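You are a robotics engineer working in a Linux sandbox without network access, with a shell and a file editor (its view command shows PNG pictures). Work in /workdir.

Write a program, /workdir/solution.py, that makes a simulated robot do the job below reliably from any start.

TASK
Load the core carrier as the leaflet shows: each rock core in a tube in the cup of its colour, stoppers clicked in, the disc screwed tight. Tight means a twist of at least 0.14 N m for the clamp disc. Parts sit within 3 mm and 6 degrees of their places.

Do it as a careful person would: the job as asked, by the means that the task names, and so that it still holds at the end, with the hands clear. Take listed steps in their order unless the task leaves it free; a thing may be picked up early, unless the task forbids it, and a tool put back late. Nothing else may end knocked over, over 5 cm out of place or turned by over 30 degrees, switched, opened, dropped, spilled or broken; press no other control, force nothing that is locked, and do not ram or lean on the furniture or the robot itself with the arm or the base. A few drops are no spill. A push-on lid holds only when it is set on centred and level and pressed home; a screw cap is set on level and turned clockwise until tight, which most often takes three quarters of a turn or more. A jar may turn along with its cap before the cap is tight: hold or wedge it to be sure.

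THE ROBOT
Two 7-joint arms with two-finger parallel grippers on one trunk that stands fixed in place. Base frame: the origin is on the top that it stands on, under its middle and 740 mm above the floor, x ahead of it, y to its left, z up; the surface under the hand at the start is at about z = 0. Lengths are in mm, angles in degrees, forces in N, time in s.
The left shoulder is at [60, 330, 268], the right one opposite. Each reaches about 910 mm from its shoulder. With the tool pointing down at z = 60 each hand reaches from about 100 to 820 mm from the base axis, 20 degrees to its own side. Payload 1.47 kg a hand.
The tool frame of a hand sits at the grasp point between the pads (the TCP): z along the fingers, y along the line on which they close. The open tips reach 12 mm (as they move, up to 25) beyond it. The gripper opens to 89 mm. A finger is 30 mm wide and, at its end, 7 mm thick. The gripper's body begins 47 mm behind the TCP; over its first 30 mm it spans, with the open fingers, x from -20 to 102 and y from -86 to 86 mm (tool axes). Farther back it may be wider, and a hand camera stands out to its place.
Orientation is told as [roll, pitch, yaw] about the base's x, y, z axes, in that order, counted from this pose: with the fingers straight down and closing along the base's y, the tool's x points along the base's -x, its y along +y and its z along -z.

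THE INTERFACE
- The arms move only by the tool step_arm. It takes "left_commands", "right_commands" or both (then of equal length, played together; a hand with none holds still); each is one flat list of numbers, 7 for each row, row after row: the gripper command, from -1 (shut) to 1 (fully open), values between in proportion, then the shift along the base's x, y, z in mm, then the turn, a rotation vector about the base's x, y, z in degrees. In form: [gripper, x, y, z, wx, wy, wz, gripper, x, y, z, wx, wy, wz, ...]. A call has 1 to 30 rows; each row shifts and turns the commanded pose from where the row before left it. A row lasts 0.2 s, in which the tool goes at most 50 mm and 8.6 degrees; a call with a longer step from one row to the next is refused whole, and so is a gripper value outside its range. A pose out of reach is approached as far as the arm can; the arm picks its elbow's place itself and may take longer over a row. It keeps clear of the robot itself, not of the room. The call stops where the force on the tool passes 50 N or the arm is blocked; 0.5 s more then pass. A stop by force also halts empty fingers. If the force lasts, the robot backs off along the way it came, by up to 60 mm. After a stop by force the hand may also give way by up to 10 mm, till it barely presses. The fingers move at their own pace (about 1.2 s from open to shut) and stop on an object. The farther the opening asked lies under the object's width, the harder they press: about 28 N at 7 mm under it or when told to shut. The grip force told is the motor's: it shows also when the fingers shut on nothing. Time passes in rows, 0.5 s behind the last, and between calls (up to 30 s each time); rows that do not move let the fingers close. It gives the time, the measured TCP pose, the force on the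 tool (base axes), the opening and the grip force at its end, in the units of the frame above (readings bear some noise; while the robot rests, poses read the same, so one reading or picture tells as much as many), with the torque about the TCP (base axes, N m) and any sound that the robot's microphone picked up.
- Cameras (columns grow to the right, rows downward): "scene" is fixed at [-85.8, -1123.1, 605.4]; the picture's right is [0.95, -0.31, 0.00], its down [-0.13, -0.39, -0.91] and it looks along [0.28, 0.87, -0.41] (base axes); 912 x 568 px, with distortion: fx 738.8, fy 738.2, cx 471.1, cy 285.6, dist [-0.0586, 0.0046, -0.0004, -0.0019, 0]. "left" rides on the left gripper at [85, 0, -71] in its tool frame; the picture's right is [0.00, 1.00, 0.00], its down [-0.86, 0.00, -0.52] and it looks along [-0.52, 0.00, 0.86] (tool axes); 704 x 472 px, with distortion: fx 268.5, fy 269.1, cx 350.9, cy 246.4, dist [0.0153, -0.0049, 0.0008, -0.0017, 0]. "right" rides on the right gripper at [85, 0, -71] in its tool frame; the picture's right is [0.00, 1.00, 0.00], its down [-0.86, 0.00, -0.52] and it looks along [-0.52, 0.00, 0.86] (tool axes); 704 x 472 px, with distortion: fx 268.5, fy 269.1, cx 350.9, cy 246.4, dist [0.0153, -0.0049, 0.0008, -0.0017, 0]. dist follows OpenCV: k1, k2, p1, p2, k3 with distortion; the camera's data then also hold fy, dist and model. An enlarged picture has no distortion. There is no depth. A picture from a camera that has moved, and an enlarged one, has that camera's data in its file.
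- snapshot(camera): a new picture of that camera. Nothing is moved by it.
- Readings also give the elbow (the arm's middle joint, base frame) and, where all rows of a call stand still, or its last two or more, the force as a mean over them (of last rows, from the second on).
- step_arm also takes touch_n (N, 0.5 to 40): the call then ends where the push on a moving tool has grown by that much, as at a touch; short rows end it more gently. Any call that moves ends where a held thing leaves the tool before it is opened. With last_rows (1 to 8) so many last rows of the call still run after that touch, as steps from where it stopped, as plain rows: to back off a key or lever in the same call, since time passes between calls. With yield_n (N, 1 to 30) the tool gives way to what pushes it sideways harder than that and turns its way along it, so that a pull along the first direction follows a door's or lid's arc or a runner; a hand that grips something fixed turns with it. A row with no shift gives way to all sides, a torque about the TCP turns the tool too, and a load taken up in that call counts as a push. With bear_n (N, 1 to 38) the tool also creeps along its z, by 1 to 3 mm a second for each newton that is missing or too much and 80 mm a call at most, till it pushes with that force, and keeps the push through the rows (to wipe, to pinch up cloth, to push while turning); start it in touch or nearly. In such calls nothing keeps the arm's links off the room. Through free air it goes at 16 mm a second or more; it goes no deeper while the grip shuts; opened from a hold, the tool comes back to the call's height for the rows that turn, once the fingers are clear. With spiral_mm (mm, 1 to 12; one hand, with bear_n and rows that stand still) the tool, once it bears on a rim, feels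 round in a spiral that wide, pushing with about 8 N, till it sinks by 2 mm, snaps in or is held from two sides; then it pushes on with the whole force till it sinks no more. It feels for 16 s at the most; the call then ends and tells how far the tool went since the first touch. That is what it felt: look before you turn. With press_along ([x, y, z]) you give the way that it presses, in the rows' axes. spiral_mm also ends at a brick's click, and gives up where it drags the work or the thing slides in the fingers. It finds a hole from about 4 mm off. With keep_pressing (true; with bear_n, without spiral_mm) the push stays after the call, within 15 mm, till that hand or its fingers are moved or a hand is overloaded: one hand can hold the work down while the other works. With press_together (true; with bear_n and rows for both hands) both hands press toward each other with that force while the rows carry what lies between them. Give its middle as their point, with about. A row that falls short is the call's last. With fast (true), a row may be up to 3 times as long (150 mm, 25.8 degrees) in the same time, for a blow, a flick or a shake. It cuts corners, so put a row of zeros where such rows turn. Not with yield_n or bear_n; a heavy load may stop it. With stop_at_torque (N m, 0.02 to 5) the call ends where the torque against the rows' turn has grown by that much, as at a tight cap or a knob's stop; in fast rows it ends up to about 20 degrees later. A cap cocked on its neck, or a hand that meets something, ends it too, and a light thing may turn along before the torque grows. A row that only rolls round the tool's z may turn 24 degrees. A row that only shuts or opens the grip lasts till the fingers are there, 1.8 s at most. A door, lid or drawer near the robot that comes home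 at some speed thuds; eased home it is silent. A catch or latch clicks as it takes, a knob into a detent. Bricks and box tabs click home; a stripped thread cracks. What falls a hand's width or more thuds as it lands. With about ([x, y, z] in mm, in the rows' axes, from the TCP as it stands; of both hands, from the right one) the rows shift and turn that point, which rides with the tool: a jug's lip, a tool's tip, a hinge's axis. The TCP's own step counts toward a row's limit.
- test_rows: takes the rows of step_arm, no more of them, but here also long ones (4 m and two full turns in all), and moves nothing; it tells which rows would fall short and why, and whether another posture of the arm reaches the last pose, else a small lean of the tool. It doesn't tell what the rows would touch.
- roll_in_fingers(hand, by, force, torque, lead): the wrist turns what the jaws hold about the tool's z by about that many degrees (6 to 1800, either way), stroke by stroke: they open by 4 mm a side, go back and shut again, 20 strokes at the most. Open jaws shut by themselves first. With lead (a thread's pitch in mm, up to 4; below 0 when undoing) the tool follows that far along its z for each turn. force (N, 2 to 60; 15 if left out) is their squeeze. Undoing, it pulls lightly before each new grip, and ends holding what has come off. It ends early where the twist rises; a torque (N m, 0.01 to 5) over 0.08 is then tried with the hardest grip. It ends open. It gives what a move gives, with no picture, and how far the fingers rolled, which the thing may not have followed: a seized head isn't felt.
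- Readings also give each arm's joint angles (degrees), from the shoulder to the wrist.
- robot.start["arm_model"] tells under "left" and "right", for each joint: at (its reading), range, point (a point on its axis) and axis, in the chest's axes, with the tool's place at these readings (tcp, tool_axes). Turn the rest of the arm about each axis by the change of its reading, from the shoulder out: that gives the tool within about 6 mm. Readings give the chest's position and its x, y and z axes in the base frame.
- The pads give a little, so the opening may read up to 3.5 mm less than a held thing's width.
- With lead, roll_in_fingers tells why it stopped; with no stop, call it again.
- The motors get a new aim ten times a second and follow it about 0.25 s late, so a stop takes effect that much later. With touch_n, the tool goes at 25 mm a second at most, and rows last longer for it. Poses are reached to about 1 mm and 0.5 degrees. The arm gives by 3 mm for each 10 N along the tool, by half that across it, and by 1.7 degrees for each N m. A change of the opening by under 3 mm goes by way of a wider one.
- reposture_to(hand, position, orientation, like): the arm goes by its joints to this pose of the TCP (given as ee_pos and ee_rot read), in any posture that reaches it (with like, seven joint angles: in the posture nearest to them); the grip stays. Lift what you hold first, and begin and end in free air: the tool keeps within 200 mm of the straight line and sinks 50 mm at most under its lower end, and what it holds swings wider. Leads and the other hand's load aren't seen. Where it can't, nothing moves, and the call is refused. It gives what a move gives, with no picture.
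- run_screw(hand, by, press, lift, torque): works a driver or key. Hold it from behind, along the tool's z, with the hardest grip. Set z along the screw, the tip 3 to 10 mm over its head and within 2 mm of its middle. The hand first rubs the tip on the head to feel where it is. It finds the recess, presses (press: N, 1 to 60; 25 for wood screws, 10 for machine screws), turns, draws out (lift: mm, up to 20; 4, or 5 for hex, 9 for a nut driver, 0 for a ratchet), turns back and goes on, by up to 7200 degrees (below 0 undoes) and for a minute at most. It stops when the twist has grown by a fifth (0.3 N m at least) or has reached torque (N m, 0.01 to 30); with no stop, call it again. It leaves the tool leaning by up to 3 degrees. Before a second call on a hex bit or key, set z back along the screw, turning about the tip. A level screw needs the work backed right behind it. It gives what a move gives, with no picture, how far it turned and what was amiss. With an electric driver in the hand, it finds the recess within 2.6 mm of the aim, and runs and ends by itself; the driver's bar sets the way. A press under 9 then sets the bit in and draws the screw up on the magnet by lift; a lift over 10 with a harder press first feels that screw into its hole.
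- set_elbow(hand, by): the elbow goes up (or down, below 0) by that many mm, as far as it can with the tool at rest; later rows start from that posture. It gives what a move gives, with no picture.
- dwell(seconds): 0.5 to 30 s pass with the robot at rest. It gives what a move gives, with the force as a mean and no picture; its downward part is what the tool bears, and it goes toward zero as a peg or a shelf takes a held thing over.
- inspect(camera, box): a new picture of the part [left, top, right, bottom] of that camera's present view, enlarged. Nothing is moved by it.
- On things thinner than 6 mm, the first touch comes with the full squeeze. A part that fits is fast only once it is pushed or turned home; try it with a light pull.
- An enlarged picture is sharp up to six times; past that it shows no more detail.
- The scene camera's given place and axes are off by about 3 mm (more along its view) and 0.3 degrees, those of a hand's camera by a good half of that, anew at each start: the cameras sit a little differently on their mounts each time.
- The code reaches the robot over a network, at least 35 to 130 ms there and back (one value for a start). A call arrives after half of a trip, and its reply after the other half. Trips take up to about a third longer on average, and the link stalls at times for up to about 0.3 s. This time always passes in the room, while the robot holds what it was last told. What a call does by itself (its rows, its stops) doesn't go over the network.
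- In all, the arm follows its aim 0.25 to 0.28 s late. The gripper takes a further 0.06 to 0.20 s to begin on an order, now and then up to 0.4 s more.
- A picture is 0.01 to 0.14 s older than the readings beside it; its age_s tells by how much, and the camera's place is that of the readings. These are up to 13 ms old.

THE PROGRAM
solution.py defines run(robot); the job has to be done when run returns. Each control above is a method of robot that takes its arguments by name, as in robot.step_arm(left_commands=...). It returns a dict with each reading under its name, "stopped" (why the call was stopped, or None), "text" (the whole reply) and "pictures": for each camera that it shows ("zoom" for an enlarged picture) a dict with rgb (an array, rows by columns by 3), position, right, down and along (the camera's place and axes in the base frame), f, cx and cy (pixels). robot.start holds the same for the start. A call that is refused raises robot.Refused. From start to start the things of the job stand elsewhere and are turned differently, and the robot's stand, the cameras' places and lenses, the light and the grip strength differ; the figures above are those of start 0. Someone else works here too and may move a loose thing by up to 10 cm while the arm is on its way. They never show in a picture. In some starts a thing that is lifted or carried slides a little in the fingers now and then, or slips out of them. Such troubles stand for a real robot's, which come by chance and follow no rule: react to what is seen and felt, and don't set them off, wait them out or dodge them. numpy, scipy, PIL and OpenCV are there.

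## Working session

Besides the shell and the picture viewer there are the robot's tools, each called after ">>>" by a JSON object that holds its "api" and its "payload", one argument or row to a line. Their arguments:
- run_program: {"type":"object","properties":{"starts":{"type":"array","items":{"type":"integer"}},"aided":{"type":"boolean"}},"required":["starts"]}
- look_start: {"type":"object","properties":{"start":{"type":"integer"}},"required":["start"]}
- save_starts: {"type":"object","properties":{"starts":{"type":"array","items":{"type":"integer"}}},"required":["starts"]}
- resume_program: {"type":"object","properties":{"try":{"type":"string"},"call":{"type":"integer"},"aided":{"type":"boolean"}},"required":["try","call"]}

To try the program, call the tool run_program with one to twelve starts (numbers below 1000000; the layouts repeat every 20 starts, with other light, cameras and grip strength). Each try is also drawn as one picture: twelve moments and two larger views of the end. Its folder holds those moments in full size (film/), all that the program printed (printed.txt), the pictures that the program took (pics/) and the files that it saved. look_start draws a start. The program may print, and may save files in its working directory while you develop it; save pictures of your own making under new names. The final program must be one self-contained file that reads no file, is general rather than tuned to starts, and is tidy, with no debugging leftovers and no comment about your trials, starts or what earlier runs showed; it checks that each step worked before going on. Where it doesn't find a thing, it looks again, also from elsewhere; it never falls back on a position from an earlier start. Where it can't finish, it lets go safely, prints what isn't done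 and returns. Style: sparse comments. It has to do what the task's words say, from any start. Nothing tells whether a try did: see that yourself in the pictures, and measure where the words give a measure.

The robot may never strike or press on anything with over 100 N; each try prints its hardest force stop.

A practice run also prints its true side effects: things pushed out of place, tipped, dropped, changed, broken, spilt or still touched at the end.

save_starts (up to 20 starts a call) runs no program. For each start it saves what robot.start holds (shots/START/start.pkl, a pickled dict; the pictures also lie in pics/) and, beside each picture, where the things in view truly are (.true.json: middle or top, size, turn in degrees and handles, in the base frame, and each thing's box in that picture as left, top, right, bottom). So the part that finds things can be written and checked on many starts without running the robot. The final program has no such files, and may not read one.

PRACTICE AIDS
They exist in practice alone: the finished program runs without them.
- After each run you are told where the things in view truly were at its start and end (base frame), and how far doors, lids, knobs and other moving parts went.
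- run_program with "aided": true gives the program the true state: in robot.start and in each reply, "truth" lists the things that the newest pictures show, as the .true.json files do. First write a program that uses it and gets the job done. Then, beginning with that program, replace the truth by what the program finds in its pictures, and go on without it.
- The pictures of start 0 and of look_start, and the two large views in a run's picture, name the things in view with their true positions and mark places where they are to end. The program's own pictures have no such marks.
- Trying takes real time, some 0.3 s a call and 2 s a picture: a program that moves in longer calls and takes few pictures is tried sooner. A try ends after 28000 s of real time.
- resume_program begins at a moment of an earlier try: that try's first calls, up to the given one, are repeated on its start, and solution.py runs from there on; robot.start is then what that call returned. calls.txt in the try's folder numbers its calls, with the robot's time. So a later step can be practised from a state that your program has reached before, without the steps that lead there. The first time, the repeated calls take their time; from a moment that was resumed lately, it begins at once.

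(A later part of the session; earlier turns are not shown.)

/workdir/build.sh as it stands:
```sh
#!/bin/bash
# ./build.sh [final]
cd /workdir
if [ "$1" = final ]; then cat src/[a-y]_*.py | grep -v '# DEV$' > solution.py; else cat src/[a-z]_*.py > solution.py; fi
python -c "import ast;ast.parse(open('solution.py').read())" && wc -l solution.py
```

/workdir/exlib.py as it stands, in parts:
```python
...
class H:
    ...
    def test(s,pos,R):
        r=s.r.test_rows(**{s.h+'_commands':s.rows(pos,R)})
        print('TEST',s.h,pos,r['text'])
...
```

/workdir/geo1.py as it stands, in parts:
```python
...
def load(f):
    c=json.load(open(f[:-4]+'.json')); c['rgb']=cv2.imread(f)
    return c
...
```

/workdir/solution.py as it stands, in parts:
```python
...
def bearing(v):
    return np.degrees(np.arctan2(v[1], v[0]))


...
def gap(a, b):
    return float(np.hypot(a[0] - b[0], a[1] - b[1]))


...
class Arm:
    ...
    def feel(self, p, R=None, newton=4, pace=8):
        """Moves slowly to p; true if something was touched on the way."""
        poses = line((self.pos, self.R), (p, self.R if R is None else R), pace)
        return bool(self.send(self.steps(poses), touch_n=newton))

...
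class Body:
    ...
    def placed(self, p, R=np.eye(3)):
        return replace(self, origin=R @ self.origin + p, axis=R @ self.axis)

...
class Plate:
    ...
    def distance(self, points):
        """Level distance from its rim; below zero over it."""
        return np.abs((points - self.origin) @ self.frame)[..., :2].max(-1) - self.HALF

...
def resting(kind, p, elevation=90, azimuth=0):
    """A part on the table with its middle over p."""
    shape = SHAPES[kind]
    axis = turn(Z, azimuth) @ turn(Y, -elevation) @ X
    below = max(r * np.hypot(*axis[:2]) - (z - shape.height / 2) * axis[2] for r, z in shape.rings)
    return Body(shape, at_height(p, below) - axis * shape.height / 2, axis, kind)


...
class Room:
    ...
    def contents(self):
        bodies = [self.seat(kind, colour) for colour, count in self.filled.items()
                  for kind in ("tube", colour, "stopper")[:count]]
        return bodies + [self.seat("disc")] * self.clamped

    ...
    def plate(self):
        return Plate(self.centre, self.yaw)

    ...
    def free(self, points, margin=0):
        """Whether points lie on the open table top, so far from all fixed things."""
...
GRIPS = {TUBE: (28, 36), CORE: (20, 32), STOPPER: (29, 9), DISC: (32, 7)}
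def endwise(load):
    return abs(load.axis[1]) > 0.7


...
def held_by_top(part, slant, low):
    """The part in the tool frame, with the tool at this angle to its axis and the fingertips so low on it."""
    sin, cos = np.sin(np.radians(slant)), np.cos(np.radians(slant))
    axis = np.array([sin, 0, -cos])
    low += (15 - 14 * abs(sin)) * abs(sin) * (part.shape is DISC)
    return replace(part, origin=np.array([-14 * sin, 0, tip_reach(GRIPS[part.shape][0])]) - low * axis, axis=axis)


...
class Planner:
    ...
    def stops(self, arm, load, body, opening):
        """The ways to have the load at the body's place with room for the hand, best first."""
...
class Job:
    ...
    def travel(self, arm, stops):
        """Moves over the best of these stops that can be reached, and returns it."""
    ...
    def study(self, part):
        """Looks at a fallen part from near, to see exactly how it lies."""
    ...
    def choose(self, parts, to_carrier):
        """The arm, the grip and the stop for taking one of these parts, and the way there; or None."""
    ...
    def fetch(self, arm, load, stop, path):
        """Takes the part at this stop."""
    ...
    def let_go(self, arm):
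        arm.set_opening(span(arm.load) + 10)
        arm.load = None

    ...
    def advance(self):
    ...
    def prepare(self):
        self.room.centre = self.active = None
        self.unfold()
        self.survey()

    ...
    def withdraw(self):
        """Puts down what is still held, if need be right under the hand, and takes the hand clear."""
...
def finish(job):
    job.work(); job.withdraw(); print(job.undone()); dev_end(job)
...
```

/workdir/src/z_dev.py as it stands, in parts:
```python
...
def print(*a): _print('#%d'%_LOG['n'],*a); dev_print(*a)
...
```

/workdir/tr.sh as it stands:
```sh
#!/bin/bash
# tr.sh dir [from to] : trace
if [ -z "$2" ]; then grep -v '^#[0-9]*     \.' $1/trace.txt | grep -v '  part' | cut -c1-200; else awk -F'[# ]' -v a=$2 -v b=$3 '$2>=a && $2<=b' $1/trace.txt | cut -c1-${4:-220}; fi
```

```bash
cd /workdir && python - <<'E'
import json,glob,os,numpy as np
calls=[l.split() for l in open('runs/034_start107/calls.txt')]
fs=sorted(glob.glob('runs/034_start107/pics/*.json'))
print(len(fs), fs[:5])
P={}
for f in fs:
    j=json.load(open(f)); n=int(os.path.basename(f).split('_')[0]); 
    P.setdefault(n,[]).append((os.path.basename(f),np.round(j.get('position',[0,0,0])).astype(int).tolist() if 'position' in j else list(j)))
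for n in sorted(P)[:400]:
    pass
print(list(P.items())[:6])
print(' '.join(f"{c[0]}:{c[1]}:{c[3][:4]}" for c in calls if c[3] in('reposture_to',)))
t=[float(c[1]) for c in calls]
print([(i+2,round(b-a,1),calls[i+1][3]) for i,(a,b) in enumerate(zip(t,t[1:])) if b-a>5.5])
E
```

```text
87 ['runs/034_start107/pics/000_left.json', 'runs/034_start107/pics/000_right.json', 'runs/034_start107/pics/000_scene.json', 'runs/034_start107/pics/014_left.json', 'runs/034_start107/pics/018_left.json']
[(0, [('000_left.json', [306, 247, 372]), ('000_right.json', [281, -139, 450]), ('000_scene.json', [19, -103, 1060])]), (14, [('014_left.json', [326, 315, 361])]), (18, [('018_left.json', [341, 300, 365])]), (21, [('021_left.json', [315, 110, 361])]), (25, [('025_left.json', [302, 99, 365])]), (31, [('031_right.json', [323, -312, 358])])]
3:4.3:repo 7:9.9:repo 43:58.4:repo 56:79.0:repo 63:90.4:repo 134:184.0:repo 166:221.6:repo 512:693.2:repo
[(38, 5.6, 'step_arm'), (58, 5.7, 'step_arm'), (74, 5.8, 'test_rows'), (431, 5.8, 'step_arm'), (504, 51.7, 'roll_in_fingers'), (505, 39.2, 'roll_in_fingers')]
```

View /workdir/runs/034_start107/film.png

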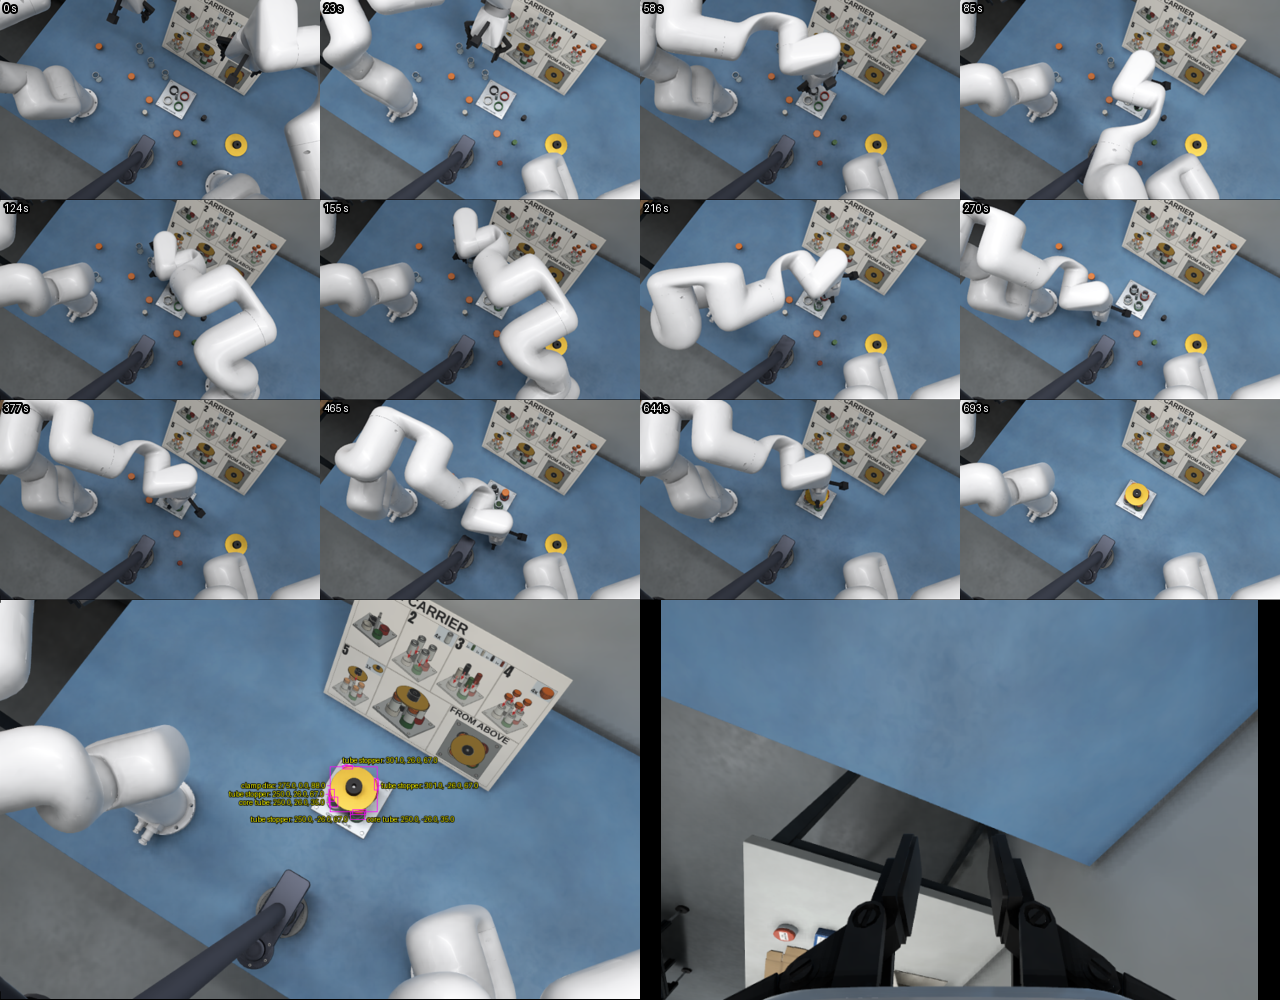

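```bash
cd /workdir && python - <<'E'
import json,glob,os,numpy as np
calls={int(l.split()[0]):l.split() for l in open('runs/034_start107/calls.txt')}
fs=sorted(glob.glob('runs/034_start107/pics/*.json'))
out=[]
for f in fs:
    j=json.load(open(f)); n=int(os.path.basename(f).split('_')[0])
    if n>160: out.append(f"{os.path.basename(f)[:5]}{np.round(j['position']).astype(int).tolist()}")
print(' '.join(out))
print(' '.join(f"{n}{c[3][0]}{c[3][1]}" for n,c in calls.items() if 160<n<512 and c[3]!='step_arm'))
E
```

```text
168_l[469, 226, 171] 170_z[469, 226, 171] 178_z[467, 225, 131] 185_z[362, -89, 170] 194_z[361, -87, 194] 204_l[295, 331, 120] 206_z[295, 331, 120] 211_z[297, 333, 79] 218_z[333, -56, 119] 230_z[330, -56, 149] 237_l[179, -4, 170] 239_z[179, -4, 170] 246_z[177, -4, 128] 253_z[291, -48, 205] 262_z[291, -47, 199] 269_l[300, -212, 169] 271_z[300, -212, 169] 277_z[301, -213, 129] 283_z[278, -56, 208] 295_z[279, -55, 200] 302_l[168, -215, 192] 304_z[168, -215, 192] 310_z[168, -214, 147] 330_z[292, -203, 214] 332_l[292, -203, 213] 343_l[303, -223, 170] 345_z[303, -223, 170] 349_z[303, -223, 128] 355_z[228, -108, 206] 367_z[226, -107, 199] 374_l[107, -174, 192] 376_z[107, -174, 192] 381_z[107, -174, 147] 387_z[331, -77, 226] 394_z[332, -76, 222] 402_l[234, 12, 170] 404_z[234, 12, 170] 409_z[235, 10, 104] 415_z[363, -84, 183] 427_z[362, -84, 196] 434_l[171, -160, 171] 436_z[171, -160, 171] 442_z[172, -159, 104] 448_z[310, -34, 182] 458_z[311, -33, 196] 466_l[392, 435, 170] 468_z[392, 435, 170] 473_z[390, 436, 104] 479_z[190, -86, 182] 491_z[190, -87, 194] 498_l[335, 171, 170] 500_z[335, 170, 170] 504_z[336, 170, 105] 512_z[242, -35, 184] 523_z[240, -34, 196] 530_l[192, -381, 171] 532_z[192, -381, 171] 537_z[192, -380, 102] 543_z[317, -75, 211] 559_z[355, -26, 209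]
164in 166re 167te 168te 173sn 175in 180in 182te 186in 197in 198te 199te 204sn 206in 212in 215te 219in 227in 228te 229te 234sn 236in 241in 243te 247in 258in 259te 260te 265sn 267in 272in 274te 276te 277te 278te 279te 280te 281te 282te 283te 284te 285te 286te 287te 288te 292in 294sn 298te 299te 304sn 306in 310in 312te 316in 327in 328te 329te 334sn 336in 340in 342te 346in 353in 354te 355te 360sn 362in 367in 369te 373in 384in 385te 386te 391sn 393in 398in 400te 404in 414in 415te 416te 421sn 423in 428in 430te 434in 445in 446te 447te 452sn 454in 458in 461te 465in 476in 477te 478te 483sn 485in 489in 491te 495in 504ro 505ro 509in 510te
```

```bash
cd /workdir && cat ex_end.py; echo -----; cat ex_cov2.py; echo ----; grep -v '^#[0-9]*     \.' runs/036_start60/printed.txt | cut -c1-200 | head -60
```

```text
def lay(job,kind,target,az):
    global grips
    r=job.room; P=job.planner; G=grips
    part=next(b for b in r.parts if b.kind==kind)
    goal=resting(kind,target,0,az)
    job.park(job.active) if job.active else None
    r.parts.append(goal); arm,eload,es,_=job.choose([goal],False); r.parts.remove(goal)
    print('END GRIP',kind,arm.side,eload.lean,eload.origin,eload.axis)
    grips=lambda p:[(held_by_top(p,a,GRIPS[p.shape][1]),0,35) for a in (42,-42)]
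    c=job.choose([part],False); grips=G; job.fetch(*c); a=c[0]; load=a.load
    spots=[np.array([x,y,0.]) for x in range(200,460,20) for y in range(-450,450,20)]
    spots=[p for p in spots if r.free(p,60) and all(280<gap(p,q.shoulder)<560 for q in (a,arm))]
    spots.sort(key=lambda p:-min(gap(p,b.middle) for b in r.parts))
    def st():
        for p in spots[:30]:
            for z in range(0,360,20):
                if any(P.roomy(arm,replace(q,merit=9)) for q in P.stops(arm,eload,resting(kind,p,0,z),span(eload)+9)): yield from P.stops(a,load,resting(kind,p,25,z).placed(4*Z),30)
    s=job.travel(a,st()); a.feel(*s.pose); job.let_go(a)
    b=replace(resting(kind,s.body.middle,0,bearing(s.body.axis)),score=.4); r.parts.append(b); job.study(b)
    b=next(b for b in r.parts if b.kind==kind)
    job.use(arm); eload=held_by_ends(b,eload.axis,eload.lean,-20)
    for s in P.stops(arm,eload,b,span(eload)+9):
        path=P.round_trip(arm,s,eload,[]) or (P.route(arm,[s]) or [0,0])[1]
        if path: break
    job.fetch(arm,eload,s,path)
    s=job.travel(arm,P.stops(arm,arm.load,goal.placed(12*heading(az-90)),span(eload)+9)); arm.go(s.pose[0]+15*way_out(s.pose),s.pose[1]); job.check_load(arm)
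    arm.feel(*s.pose); arm.settle(*s.pose); arm.set_opening(89) if 0 else None; arm.feel(s.pose[0]-5*heading(az-90)+1*Z); print('AT',arm.load.placed(arm.pos,arm.R).middle-goal.middle); job.let_go(arm); job.park(arm); print('LAID',kind); dev_save(job)
def run(robot):
    job=Job(robot); job.prepare(); r=job.room
    while sum(r.filled.values())<5:
        try: job.advance()
        except Trouble as t: print(t)
    dev_save(job); print('READY',r.filled)
    cases(job)
def cases(job):
    r=job.room
    for kind,(p,az) in zip([c for c in CUPS if r.filled[c]==1],((63.5*heading(0),90),(np.array([60,330,0.])+74.5*heading(-30),60))):
        try: lay(job,kind,p,az)
        except Exception as e:
            import traceback; print(traceback.format_exc()[-300:]); job.withdraw()
    finish(job)
-----
def run(robot):
    job=Job(robot); job.prepare(); r=job.room; job.park(job.active); r.filled=dict.fromkeys(CUPS,0)
    for a in job.rig.arms: a.set_opening(89)
    job.use=lambda arm:None
    for t in "tube -48 -274 209 0 | stopper -46 -70 172 0 | tube -28 244 140 8 | tube 64 -72 211 86 | red -23 257 270 0 | red -20 -298 45 0 | tube 26 93 240 15 | red 66 57 71 8 | stopper -43 -60 254 0 | tube 35 -244 253 0 | stopper 38 222 265 0 | red -21 -366 4 0 | tube -18 104 174 1 | stopper 143 -302 167 27 | stopper 140 314 327 15 | tube 9 -251 213 6 | red 1 91 192 57 | tube -47 305 20 0 | tube 18 -83 266 0 | tube -60 -325 284 0 | tube 78 75 153 0".split('|'):
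        kind,x,y,az,_=t.split()
        b=replace(resting(kind,np.array([int(x),int(y),0.]),0,int(az)),studied=True); r.parts=[b]; job.active=None
        dev_print('CASE',t); n1=_LOG['n']; t0=_time.process_time(); c=job.choose([b],True)
        _print(kind,x,y,az,_LOG['n']-n1,round(_time.process_time()-t0),c and (c[0].side,c[1].skew,c[1].lean))
----
tube -48 -274 209 2 3 None
stopper -46 -70 172 0 2 None
tube -28 244 140 11 5 None
tube 64 -72 211 86 5 ('right', -35, 0.0)
red -23 257 270 0 4 None
red -20 -298 45 0 1 None
tube 26 93 240 19 3 ('left', -35, 0.0)
red 66 57 71 10 1 ('right', -35, 0.0)
stopper -43 -60 254 0 2 None
tube 35 -244 253 0 2 None
stopper 38 222 265 2 1 ('left', 0.0, 0.0)
red -21 -366 4 0 0 None
tube -18 104 174 1 10 None
stopper 143 -302 167 39 3 None
stopper 140 314 327 11 1 ('left', 0.0, 0.0)
tube 9 -251 213 6 3 None
red 1 91 192 63 4 None
tube -47 305 20 0 3 None
tube 18 -83 266 2 2 None
tube -60 -325 284 0 2 None
tube 78 75 153 5 1 ('right', 0.0, 0.0)
```

```bash
cd /workdir && cat > ex_skew.py <<'E'

def topple(job,kind):
    global grips
    r=job.room; P=job.planner; G=grips
    parts=[b for b in r.parts if b.kind==kind and b.upright]
    grips=lambda p:[(held_by_top(p,a,GRIPS[p.shape][1]),0,GRIPS[p.shape][0]+15) for a in (42,-42)]
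    c=job.choose(parts,False); grips=G; job.fetch(*c); a=c[0]; load=a.load
    spots=[np.array([x,y,0.]) for x in range(200,460,20) for y in range(-450,450,20)]
    spots=[p for p in spots if r.free(p,60) and 300<gap(p,a.shoulder)<500]
    spots.sort(key=lambda p:-min([gap(p,b.middle) for b in r.parts]+[r.plate.distance(p)]))
    def st():
        for p in spots[:30]:
            for z in range(0,360,20):
                yield from P.stops(a,load,resting(kind,p,25,z).placed(4*Z),40)
    s=job.travel(a,st()); a.feel(*s.pose); job.let_go(a)
    b=replace(resting(kind,s.body.middle,0,bearing(s.body.axis)),score=.4); r.parts.append(b); job.study(b)
def forced(job,kind,test):
    global grips
    r=job.room; G=grips
    try:
        topple(job,kind)
        b=next(b for b in r.parts if b.kind==kind and not b.upright)
        grips=lambda p:[w for w in G(p) if test(w[0])]
        c=job.choose([b],True); grips=G
        print('FORCED',kind,c[0].side,'skew',c[1].skew,c[1].axis,c[1].origin)
        job.fetch(*c); job.attempts=0
        n=len(r.contents())
        for _ in range(6):
            if len(r.contents())>n: break
            try: job.advance()
            except Trouble as t: print(t)
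        print('DELIVERED',len(r.contents())-n)
    except Exception:
        import traceback; print(traceback.format_exc()[-300:]); job.withdraw()
    grips=G
def run(robot):
    job=Job(robot); job.prepare(); r=job.room
    forced(job,'tube',lambda l:l.skew==35)
    forced(job,'tube',lambda l:l.skew==-18)
    forced(job,'tube',lambda l:l.skew==0 and not endwise(l) and l.axis[0]<0)
    while min(r.filled.values())<1:
        try: job.advance()
        except Trouble as t: print(t)
    forced(job,'red',lambda l:l.skew==-35)
    forced(job,'green',lambda l:l.skew==18)
    forced(job,'white',lambda l:l.skew==0 and not endwise(l) and l.axis[0]<0)
    finish(job)
E
./build.sh && cat ex_skew.py >> solution.py
```

```text
2013 solution.py
```

>>> {"api": "run_program", "payload": {
  "starts": [60],
  "aided": true
}}

```text
start 60: the program ran to its end; ended at 1556 s after 1141 calls; force stops 0; side effects: none; picture: runs/038_start60/film.png
truly, at the start (base frame, mm): core tube middle [242.0, 213.0, 29.0], turned 106.0 degrees; red rock core middle [404.0, -4.0, 22.0], turned 14.0 degrees; core tube middle [468.0, 37.0, 29.0], turned 140.0 degrees; black rock core middle [265.0, -213.0, 22.0], turned 125.0 degrees; core tube middle [452.0, 267.0, 29.0], turned -48.0 degrees; white rock core middle [270.0, -256.0, 22.0], turned 45.0 degrees; core tube middle [222.0, 67.0, 29.0], turned -47.0 degrees; green rock core middle [275.0, -130.0, 22.0], turned 121.0 degrees; tube stopper middle [211.0, 161.0, 10.0], turned 31.0 degrees; tube stopper middle [393.0, 56.0, 10.0], turned -133.0 degrees; tube stopper middle [223.0, -78.0, 10.0], turned -105.0 degrees; tube stopper middle [423.0, -154.0, 10.0], turned -44.0 degrees; clamp disc middle [362.0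, -305.0, 12.0], turned 81.0 degrees; core carrier leaflet middle [614.0, -50.0, 133.0], turned -90.0 degrees
truly, at the end (base frame, mm): core tube middle [350.0, -76.0, 35.0], turned 135.0 degrees; red rock core middle [350.0, -75.0, 32.0], turned -118.0 degrees; core tube middle [350.0, -25.0, 35.0], turned -50.0 degrees; black rock core middle [349.0, -25.0, 32.0], turned 144.0 degrees; core tube middle [299.0, -76.0, 35.0], turned -169.0 degrees; white rock core middle [299.0, -24.0, 32.0], turned 154.0 degrees; core tube middle [299.0, -24.0, 35.0], turned -47.0 degrees; green rock core middle [299.0, -76.0, 32.0], turned 19.0 degrees; tube stopper middle [299.0, -76.0, 67.0], turned 1.0 degrees; tube stopper middle [299.0, -24.0, 67.0], turned -132.0 degrees; tube stopper middle [350.0, -76.0, 67.0], turned -89.0 degrees; tube stopper middle [350.0, -25.0, 67.0], turned -29.0 degrees; clamp disc middle [325.0, -50.0, 88.0], turned 126.0 degrees
#82 ]; load=a.load
                                        ~~~~~~~~~^^^^
  File "solution.py", line 1657, in fetch
    part = self.examine(arm, stop.body)
  File "solution.py", line 1647, in examine
    raise Trouble(f"the {expected.kind} is not as it was")
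<run_path>.Trouble: the tube is not as it was

#124 STUDY tube [367. 442.  14.] tilt 90 0.43 tube err [-0.3 -0.1 -0.1] 90
#128 FORCED tube left skew -18 [ 0.82  0.   -0.57] [-21.39   0.    36.13]
#169 STUDY tube [468.  37.  29.] tilt 0 0.72 tube err [-0.   0.2  0. ] 0
#201 DELIVERED 1
#237 STUDY tube [377. 433.  29.] tilt 0 0.64 tube err [-0.4  0.3  0. ] 0
#237 Traceback (most recent call last):
  File "solution.py", line 2035, in forced
    b=next(b for b in r.parts if b.kind==kind and not b.upright)
StopIteration

#304 STUDY tube [305. 371.  14.] tilt 90 0.55 tube err [ 0.2  0.  -0.1] 90
#471 in travel
    arm.follow(found[1])
    ~~~~~~~~~~^^^^^^^^^^
  File "solution.py", line 245, in follow
    stopped = self.send(self.steps(poses))
  File "solution.py", line 223, in send
    raise Trouble(f"the {kind} slipped out of the fingers")
<run_path>.Trouble: the red slipped out of the fingers

#515 STUDY green [ 442. -447.   10.] tilt 90 0.7 green err [-0.3  0.6 -0.2] 90
#524 FORCED green right skew 18 [ 0.82  0.   -0.57] [-8.33  0.   32.32]
#602 STUDY red [435. -28.  10.] tilt 90 0.67 red err [-0.   0.5 -0.2] 90
#629 DELIVERED 1
#692 STUDY white [ 438. -449.   10.] tilt 90 0.71 white err [ 0.4  0.1 -0.2] 90
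#694 FORCED white right skew 0.0 [-0.64  0.   -0.77] [ 6.95  0.   39.62]
#700 in forced
    job.fetch(*c); job.attempts=0
    ~~~~~~~~~^^^^
  File "solution.py", line 1657, in fetch
    part = self.examine(arm, stop.body)
  File "solution.py", line 1635, in examine
    raise Trouble(f"the {expected.kind} is not where it was")
<run_path>.Trouble: the white is not where it was

#765 STUDY white [ 526. -448.   10.] tilt 90 0.72 white err [ 0.3  0.3 -0.2] 90
#910 STUDY white [434. 150.   9.] tilt 90 0.77 white err [ 0.3  0.2 -0.8] 90
#1141 []
#1141 END {'black': 3, 'white': 3, 'green': 3, 'red': 3} True 1556.4 cpu 151
```

```bash
cd /workdir && ./tr.sh runs/038_start60 | awk -F'[# ]' '$2>=124 && $2<=240' | grep -v "STATE\|room" | cut -c1-170 | head -50; echo; ./tr.sh runs/038_start60 | awk -F'[# ]' '$2>=300 && $2<=475' | grep -v "STATE\|room\|  test" | cut -c1-170 | awk 'NR<6 || NR>60' | head -40
```

```text
#124 recognise tube [360.   430.    13.95] [('tube', 90, 0.43), ('tube', 90, 0.25), ('white', 90, 0.19), ('white', 90, 0.23), ('white', 0, 0.06)]
#124 free 90.56 [366.34 442.09  12.96] 0.57
#124 STUDY tube [367. 442.  14.] tilt 90 0.43 tube err [-0.3 -0.1 -0.1] 90
#128 option left tube [337.81 443.85  13.95] -55.20 [ 0.82  0.   -0.57] -201.85 False True
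#128 FORCED tube left skew -18 [ 0.82  0.   -0.57] [-21.39   0.    36.13]
#135 hover tube [338.08 443.59  13.95] 0.80 tube err [ 0.16  0.37 -0.05]
#138 down tube [338.41 443.18  13.95] 0.68 tube err [ 0.53  0.61 -0.31]
#146 held tube 0.26 seen [-5.47  0.    4.01] [0.05 0.   0.09] 0.39
#151   test left 23 (row 7: the arm would meet the robot's body; short by 11.0 mm and 4.0 degrees; another pos
#169 recognise tube [468.74  38.01  28.8 ] [('tube', 0, 0.72), ('tube', 180, 0.33), ('white', 0, 0.15), ('white', 90, 0.07), ('white', 90, 0.11)]
#169 free 0.06 [467.98  37.22  28.9 ] 0.73
#169 STUDY tube [468.  37.  29.] tilt 0 0.72 tube err [-0.   0.2  0. ] 0
#171 option left tube [221.5  66.    0. ] 20.00 [ 0.  0. -1.] -240.00 True True
#178 recognise tube [222.   66.7  29. ] [('tube', 0, 0.8), ('tube', 90, 0.14), ('white', 0, 0.22), ('white', 90, 0.17)]
#178 hover tube [221.95  67.09   0.  ] 0.80 tube err [-0.1  -0.01  0.  ]
#182 down tube [221.74  67.13   0.  ] 0.91 tube err [-0.24  0.16 -0.  ]
#190 held tube 0.53 seen [0.   0.   0.39] [-0.  0.  0.] 0.62
#197 inserted -0.20 [0.8 0.  0.4]
#201 seated tube 0.74 core tube [0.6  0.45 0.  ] 0
#201 DELIVERED 1
#203 option left tube [467.95  37.22   0.  ] -1.00 [ 0.67  0.   -0.74] -210.00 False True
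#210 hover tube [467.65  36.95   0.  ] 0.63 tube err [-0.21  0.22 -0.19]
#214 down tube [467.55  36.92   0.  ] 0.72 tube err [-0.26  0.29 -0.23]
#237 recognise tube [360.   430.    13.95] [('tube', 0, 0.64), ('tube', 180, 0.35), ('white', 0, 0.13), ('white', 90, 0.15)]
#237 free 0.02 [376.61 433.36  28.73] 0.68
#237 STUDY tube [377. 433.  29.] tilt 0 0.64 tube err [-0.4  0.3  0. ] 0
#237 Traceback (most recent call last):

#304 recognise tube [303.96 370.42  13.95] [('tube', 90, 0.55), ('tube', 90, 0.36), ('white', 90, 0.3), ('white', 0, 0.08)]
#304 free 90.03 [305.2  371.04  13.49] 0.60
#304 STUDY tube [305. 371.  14.] tilt 90 0.55 tube err [ 0.2  0.  -0.1] 90
#308 option left tube [376.61 433.34   0.  ] 19.70 [ 0.  0. -1.] -165.00 True True
#315 hover tube [377.04 433.02   0.  ] 0.90 tube err [ 0.05 -0.01 -0.  ]
```

```bash
cd /workdir && ./tr.sh runs/038_start60 136 170 190 | grep -v "  part"; ./tr.sh runs/038_start60 | awk -F'[# ]' '$2>=300 && $2<=630' | grep -v "STATE\|room\|  test\|recognise\|hover\|down \|free\|seated\|inserted" | cut -c1-150 | head -60
```

```text
#136     . step_a l 9 {'touch_n': 5} 190.00 [375.4 437.5  31.8] [ -0.1 -34.7 158.2] F [ 0.5 -1.  -0.3] 50.8 [-34  21  26 130 -28  67 -10]  
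#137     . step_a l 1  190.80 [375.2 437.5  31.9] [ -0.1 -34.7 158.2] F [0.2 1.2 0.9] 50.8 [-34  21  26 130 -28  67 -10]  
#138 down tube [338.41 443.18  13.95] 0.68 tube err [ 0.53  0.61 -0.31]
#139     . step_a l 1  192.40 [375.3 437.5  32. ] [ -0.1 -34.8 158.2] F [ 1.2 -0.7  0.9] 27.2 [-34  21  26 130 -28  67 -10]  
#140     . step_a l 1  193.40 [375.3 437.5  32. ] [ -0.1 -34.8 158.2] F [-0.9  0.6  0.8] 27.2 [-34  21  26 130 -28  67 -10]  
#143     . step_a l 16  197.50 [348.2 462.5 112.3] [ -0.3  54.7 134.7] F [ 0.4 -0.4 -1. ] 26.7 [ -23   -7  -34  156   59   62 -146]  
#144     . step_a l 1  198.50 [348.  463.  103.4] [  0.1  55.1 135.1] F [-0.1 -0.3 -0.7] 26.7 [ -23   -4  -34  155   61   63 -148]  
#145     . step_a l 1  199.30 [348.  462.8 103.4] [  0.1  55.1 135.1] F [ 0.3 -0.6  1. ] 26.7 [ -23   -4  -34  155   61   63 -148]  
#146 held tube 0.26 seen [-5.47  0.    4.01] [0.05 0.   0.09] 0.39
#147     . step_a l 1  201.20 [348.  462.8 103.4] [  0.2  55.1 135.1] F [ 0.   0.6 -0.6] 26.7 [ -23   -4  -34  155   61   63 -148]  
#149     . step_a l 8 {'touch_n': 3} 204.70 [347.  462.2  44.6] [  0.1  55.2 135. ] F [ 0.2 -0.5  0.9] 26.7 [ -23   12  -33  153   72   66 -162] stopped in row 8 (left hand): the force on th
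#150     . step_a l 1  205.90 [347.  462.1  44.6] [  0.1  55.2 135. ] F [ 0.3  0.1 -1.2] 37.9 [ -23   12  -33  153   72   66 -162]  
#151   test left 23 (row 7: the arm would meet the robot's body; short by 11.0 mm and 4.0 degrees; another pos
#153     . step_a l 24  211.70 [470.4  36.6 214.6] [ -0.1  -0.1 -95.2] F [ 0.9  0.  -0.5] 37.9 [-74 -50  86 107  51  82  86]  
#154     . step_a l 3  212.90 [467.6  40.1 128.4] [  0.1   0.  -95.8] F [-1.  -0.2 -0.6] 37.9 [-75 -55  94 114  58  73  81]  
#155     . step_a l 1  214.50 [468.1  40.2 128.5] [  0.2  -0.1 -95.9] F [ 1.1  0.7 -0.4] 88.6 [-75 -55  94 114  58  73  81]  
#156     . step_a l 1  215.40 [468.1  40.2 128.5] [  0.2  -0.1 -95.9] F [ 0.5 -1.  -0.1] 88.6 [-75 -55  94 114  58  73  81]  
#158     . step_a l 3  216.90 [466.8  39.8 230.1] [  0.2  -0.1 -95.8] F [ 0.6  0.3 -0.4] 88.6 [-73 -50  84 106  50  84  85]  
#159     . repost l 0 {'hand': 'left'} 219.80 [468.3  40.1 229.5] [  0.1   0.  -95.8] F [ 0.8 -0.3 -0.1] 88.6 [ 35   6   0 110   0  64 120]  
#161     . step_a l 17  223.90 [468.1  38.5 129.9] [  0.1  -0.4 144.3] F [-0.4 -0.4  0.4] 88.6 [ 26  13  10 118  -3  50   2]  
#162     . step_a l 1  224.70 [468.3  37.2 128.5] [  0.    0.4 144.4] F [-0.4  0.7  0.5] 88.6 [ 27  13  10 118  -3  48   2]  
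#163     . step_a l 1  225.50 [468.4  37.3 128.7] [  0.    0.4 144.4] F [ 0.8  0.7 -0.8] 88.6 [ 27  13  10 118  -3  48   2]  
#166     . step_a l 17  229.80 [468.7  38.5 129.1] [-0.2 -0.2 24.5] F [-0.4 -0.3  0.8] 88.6 [  13   14   23  118   -7   49 -115]  
#167     . step_a l 1  230.60 [469.   37.4 129.2] [ 0.2  0.2 24.6] F [-0.7  0.4 -0.3] 88.6 [  13   14   23  118   -7   50 -115]  
#168     . step_a l 1  231.40 [468.9  37.6 129.3] [ 0.1  0.1 24.6] F [-0.1 -0.2 -0.9] 88.6 [  13   14   23  118   -7   50 -115]  
#169 recognise tube [468.74  38.01  28.8 ] [('tube', 0, 0.72), ('tube', 180, 0.33), ('white', 0, 0.15), ('white', 90, 0.07), ('white', 90, 0.11)]
#169 free 0.06 [467.98  37.22  28.9 ] 0.73
#169 STUDY tube [468.  37.  29.] tilt 0 0.72 tube err [-0.   0.2  0. ] 0
#304 STUDY tube [305. 371.  14.] tilt 90 0.55 tube err [ 0.2  0.  -0.1] 90
#308 option left tube [376.61 433.34   0.  ] 19.70 [ 0.  0. -1.] -165.00 True True
#327 held tube 0.71 seen [0.02 0.   0.12] [-0.  0.  0.] 0.73
#338 option left tube [451. 267.   0.] 19.50 [ 0.  0. -1.] -195.00 True True
#360 held tube 0.53 seen [0.1  0.   0.31] [-0.01  0.    0.  ] 0.59
#371 option left tube [320.59 395.57  13.95] -10.50 [-0.71  0.   -0.71] -122.16 False False
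#371 option left tube [320.59 395.57  13.95] -10.90 [-0.64  0.   -0.77] -122.16 False False
#371 option left tube [320.59 395.57  13.95] -11.20 [-0.57  0.   -0.82] -122.16 False False
#379 option right tube [320.59 395.57  13.95] -12.20 [-0.57  0.   -0.82] -122.16 False False
#384 option right tube [320.59 395.57  13.95] -12.30 [-0.64  0.   -0.77] -122.16 False False
#387 option right tube [320.59 395.57  13.95] -12.60 [-0.71  0.   -0.71] -122.16 False True
#412 held tube 0.66 seen [-0.02  0.   -0.02] [-0.  0.  0.] 0.66
#423 option left tube [310. 225.   0.] 17.50 [ 0.  0. -1.] -210.00 True True
#442 held tube 0.55 seen [0.05 0.   0.87] [-0.  0.  0.] 0.58
#454 option left red [403.5  -5.    0. ] -1.20 [ 0.67  0.   -0.74] -255.00 False True
#471 in travel
#474 option left green [ 274.8 -129.8    0. ] -3.20 [ 0.67  0.   -0.74] -210.00 False False
#474 option left green [ 274.8 -129.8    0. ] -3.30 [ 0.67  0.   -0.74] -195.00 False False
#479 option right green [ 274.8 -129.8    0. ] -3.40 [-0.67  0.   -0.74] -210.00 False True
#515 STUDY green [ 442. -447.   10.] tilt 90 0.70 green err [-0.3  0.6 -0.2] 90
#516 option right green [ 463.68 -447.88    9.75] -55.20 [-0.94  0.   -0.34] -163.16 False False
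#517 option right green [ 463.68 -447.88    9.75] -55.20 [-0.94  0.    0.34] -163.16 False False
#518 option right green [ 463.68 -447.88    9.75] -56.50 [-0.82  0.    0.57] -163.16 False False
#519 option right green [ 463.68 -447.88    9.75] -58.10 [0.94 0.   0.34] 16.84 False False
#520 option right green [ 463.68 -447.88    9.75] -58.10 [ 0.94  0.   -0.34] 16.84 False False
#521 option right green [ 463.68 -447.88    9.75] -59.50 [0.82 0.   0.57] 16.84 False False
#521 option right green [ 463.68 -447.88    9.75] -60.20 [0.74 0.   0.67] 16.84 False False
#522 option right green [ 463.68 -447.88    9.75] -60.80 [-0.74  0.    0.67] -163.16 False False
#524 option right green [ 463.68 -447.88    9.75] -63.80 [ 0.82  0.   -0.57] 16.84 False True
#524 FORCED green right skew 18 [ 0.82  0.   -0.57] [-8.33  0.   32.32]
#545 held green 0.37 seen [ 5.09  0.   -3.82] [-0.02  0.   -0.02] 0.58
#584 PARTS {'red': 1}
#584 fallen red [([434.0, -29.0, 10.0], 90, 0.73)]
#602 STUDY red [435. -28.  10.] tilt 90 0.67 red err [-0.   0.5 -0.2] 90
#604 option left green [309. 126.   0.] 19.70 [ 0.  0. -1.] -225.00 True True
#623 held green 0.72 seen [0.07 0.   0.21] [-0.  0.  0.] 0.78
#629 DELIVERED 1
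```

```bash
cd /workdir && cat slips.py | head -30; for d in runs/0*; do if [ -f $d/trace.txt ] && grep -q "left the tool" $d/trace.txt; then echo "== $d"; grep -B1 "left the tool" $d/trace.txt | cut -c1-120 | head -6; grep -A80 "left the tool" $d/trace.txt | grep -m2 "STUDY" | cut -c1-100; fi; done 2>/dev/null | head -120
```

```text
import re,sys,json,glob,numpy as np
K={'core tube':'tube','tube stopper':'stopper','clamp disc':'disc','red rock core':'red','green rock core':'green','black rock core':'black','white rock core':'white'}
for d in sys.argv[1:]:
    try: L=open(d+'/trace.txt').read().split('\n'); J=json.load(open(d+'/views.json'))
    except Exception: continue
    for i,l in enumerate(L):
        m=re.match(r'#(\d+) .*the (\w+) slipped out',l)
        if not m: continue
        n,k=int(m[1]),m[2]
        s=[x for x in L[max(0,i-6):i] if 'step_a' in x]; s=([x for x in s if 'left the tool' in x] or s)[-1]; p=np.array(re.search(r'\[(.*?)\]',s[s.index('step_a'):].split('}')[-1])[1].split(),float); row=re.search(r'row (\d+)',s); rows=re.search(r'step_a . (\d+)',s)[1]
        b=[e for e in J if e['n']<n][-1]; before=[t for t in b['truth'] if K.get(t['name'])==k]
        after=[t for e in J if n<e['n']<n+60 for t in e['truth'] if K.get(t['name'])==k and all(np.linalg.norm(np.array(t['centre'])-u['centre'])>4 for u in before)]
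        print(d[5:],k,'from',np.round(b['p'][:2]),'at',p.round(),'row',row and row[1],'/',rows,'->',after and (after[0]['centre'],after[0]['tilt'],round(np.hypot(*(p[:2]-after[0]['centre'][:2])))))
== runs/010_start60
#140     . step_a l 1  177.50 [452.1 267.6  61.8] [  0.1   0.  165.3] F [-0.2  0.3 -0.2] 28.2 [-130   -5  139  144    6 
#143     . step_a l 17  181.10 [385.8  46.4 178.9] [ -0.3  -0.2 145.5] F [-0.5 -0.5 -0.4] 0.0 [-110    4  152  130   -3 
#143 TROUBLE the left hand fell 127 mm short: stopped in row 14 (left hand): the held thing left the tool; the commanded
== runs/011_start60
#205     . step_a r 1  267.90 [ 276.  -128.4   56.6] [  -0.2   -0.4 -135.3] F [-0.8  0.4 -0.1] 19.2 [ 27 -13  17 164   8
#208     . step_a r 6  270.40 [299.9 -77.9 145.7] [   0.    -0.2 -134.9] F [0.2 0.2 0. ] 0.2 [ 28 -18  18 148   7  49  -
== runs/011_start71
#205     . step_a l 1  250.70 [446.6 -32.1  57.3] [  0.    0.  135.2] F [ 0.3 -0.2  0.5] 19.7 [ 38  25   5 114  -3  41  
#208     . step_a l 14  253.00 [403.8  45.6 146.5] [ -0.1   0.4 153.2] F [0.7 1.  0.9] 0.0 [ 36   2   4 130   0  49  13]
--
#508     . step_a l 1  577.00 [373.7 167.6  34.3] [ -0.3  -0.1 104.8] F [0.2 0.1 0.2] 29.0 [ 24   2   3 153  -1  25 -47]
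#511     . step_a l 9  579.20 [348.2 205.9 152.2] [ -0.1   0.1 115.5] F [0.2 0.1 1. ] 0.0 [ 22 -25   2 154   1  51 -42] 
== runs/012_start61
#383     . step_a r 1  436.90 [ 88.9 103.4  34.3] [  0.1   0.  -89.8] F [ 0.5 -0.1  0.3] 28.7 [-27 -35 114 133  50  44 -
#386     . step_a r 14  440.60 [322.9 -13.1 128.7] [  -0.5   -0.1 -130.2] F [ 1.5 -1.2  0.2] 0.0 [-36 -26  84 136  34  5
== runs/012_start62
#87     . step_a r 1  130.60 [367.9  52.8  61.1] [   0.     0.  -135.3] F [ 0.4  0.9 -0.3] 27.8 [ 69  20 -18 123  10  39
#90     . step_a r 6  133.30 [350.3 -25.2 135. ] [   0.     0.2 -135.2] F [-0.5  1.2  0.6] 0.0 [ 68  -2 -21 136  -1  46 
--
#145     . step_a l 1  195.30 [148.  -96.1  61.6] [ -0.1   0.2 105. ] F [0.  0.2 0.2] 27.7 [-26 -44 101 132  56  54 -36]
#148     . step_a l 10  198.50 [289.6 -30.4 134.6] [  0.4  -0.1 119.1] F [-0.6  0.   0.2] 0.0 [-36 -38  86 131  45  61 -
== runs/015_start67
#120 TROUBLE the tube slipped out of the fingers
#122     . step_a r 2  156.70 [300.   25.1 135.7] [   0.     0.1 -120.2] F [ 0.  -1.   0.1] 0.0 [ 77   0 -21 134   0  47
#122 TROUBLE the right hand fell 24 mm short: stopped in row 1 (right hand): the held thing left the tool; the commanded
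#183 STUDY tube [308.  99.  14.] tilt 90 0.49 tube err [ 0.1  0.6 -0.1] 90
== runs/019_start88
#412     . step_a r 1  513.30 [249.7 104.3  33.6] [   0.2    0.  -119.9] F [ 0.4 -0.1  0.5] 28.2 [ 41  22  25 127 -17  3
#415     . step_a r 19  517.90 [ 333.2 -125.9  152.1] [ -0.2  -0.2 154. ] F [-0.5  0.2  0.4] 0.0 [ 19 -20  18 150   8  5
#486 STUDY stopper [251. -62.  10.] tilt 180 0.65 stopper err [-0.5 -0.1 -0.4] 180
== runs/019_start90
#162     . step_a l 1  200.40 [242.7 439.7  61.3] [  -0.2  -14.9 -149.9] F [ 0.7 -0.1  0.9] 28.1 [-76 -29  51 165  27  5
#165     . step_a l 20  205.30 [293.3  73.9 174.9] [ -0.1 -15.  144.3] F [-1.4 -0.8  1. ] 0.0 [-42 -47  74 130  40  87 -
#229 STUDY tube [294. 244.  14.] tilt 90 0.59 tube err [-0.1 -0.4 -0.1] 90
== runs/019_start92
#211     . step_a l 1  258.70 [407.7   1.   56.8] [  0.1   0.1 135.1] F [-0.6  0.6  0.3] 19.7 [ 42  17   2 126  -1  36  
#214     . step_a l 9  261.00 [366.4  31.7 170.6] [  0.    0.3 135.1] F [ 0.3  0.2 -0.4] 0.1 [ 41  -4   3 132   0  52  -
--
#388     . step_a l 1  467.10 [410.1 -90.   30.2] [  -0.3   50.1 -163.7] F [-0.3 -0.1  0.1] 19.4 [ 59  35   8 113 -75  5
#391     . step_a l 30  469.30 [411.  -89.6 107.1] [   0.2   42.4 -179. ] F [1.8 0.2 0. ] 0.2 [ 50  18  10 124 -73  41 1
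--
#285 STUDY white [420. -78.  10.] tilt 90 0.57 white err [-0.9 -0.3 -0.2] 90
#453 STUDY white [ 404. -109.   10.] tilt 90 0.74 white err [-0.9  0.3 -0.3] 90
== runs/020_start94
#264     . step_a r 1  314.50 [ 381.9 -340.7   57.1] [  0.   -0.4 180. ] F [ 0.4 -0.2  0.3] 19.8 [ 11  -8 -14 158  -4  3
#267     . step_a r 13  317.70 [ 356.1 -125.5  146.8] [  0.7  -0.2 168.1] F [-0.7 -0.1 -0.4] 0.0 [ 22 -14  13 146   4  4
--
#392     . step_a l 1  452.70 [ 366.5 -260.6   28.5] [-0.2 55.2 79.7] F [-0.5  0.  -0.4] 19.1 [  26   50   37  100   87 
#395     . step_a l 23  456.50 [ 369.2 -157.9  123.5] [ -0.1   6.8 142.2] F [0.9 0.5 0.5] 0.2 [ 88  27 -34 106  17  46  
#332 STUDY red [ 364. -276.   10.] tilt 90 0.78 red err [ 0.9 -0.8 -0.3] 90
#462 STUDY nothing 0.00
== runs/026_start60
#613     . step_a r 1  720.90 [ 363.1 -304.9   31.8] [   0.1    0.1 -180. ] F [-0.6  0.2  0.1] 31.4 [-66 -18  79 160  40
#616     . step_a r 15  723.40 [ 357.2 -266.6  179.5] [   0.5    0.1 -173.1] F [ 0.3 -0.1  0.4] 0.0 [-42 -47  49 151  36
== runs/032_start60
#620     . step_a l 1  758.50 [147.9 310.2  31.7] [  0.3 -32.5 165.3] F [7.9 2.6 0.6] 44.4 [ 43 -24 -37 176 -17  59  12]
#623     . step_a l 8  760.10 [196.3 297.2  57.9] [  0.2 -31.4 165.6] F [-0.6  0.3  2.4] 14.3 [ 46 -21 -35 166 -12  63  
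--
#909     . step_a l 1  1080.50 [310.  125.7  57.7] [  0.4  -0.2 135. ] F [ 0.3  0.7 -0.4] 19.6 [  9  -9  31 158  10  30 
#912     . step_a l 12  1084.30 [349.1 -25.5 147.1] [-0.2 -0.1 74.8] F [0. 0. 0.] 0.0 [ 19   4  32 127  -3  50 -52] stop
#689 STUDY white [138. 312.  11.] tilt 87 0.56 white err [ 1.  -0.2  0.9] 90
== runs/038_start60
#467     . step_a l 1  596.70 [400.7   5.6  57.9] [  0.3  42.1 105.1] F [0.  0.5 0.8] 19.5 [  44   12   -4  140  109   2
#470     . step_a l 19  599.30 [416.1 105.6 125.4] [  0.3  27.1 122.8] F [-0.3 -0.8 -0.6] 0.0 [ 35 -10  -2 154  46  15 -
#515 STUDY green [ 442. -447.   10.] tilt 90 0.70 green err [-0.3  0.6 -0.2] 90
```

```bash
cd /workdir && ./build.sh final && cp solution.py final_2.py && awk 'length>120' solution.py | wc -l; grep -n "dev_\|DEV" solution.py | head; python -m pyflakes solution.py 2>&1 | head
```

```text
1895 solution.py
0
python3.13: No module named pyflakes
```

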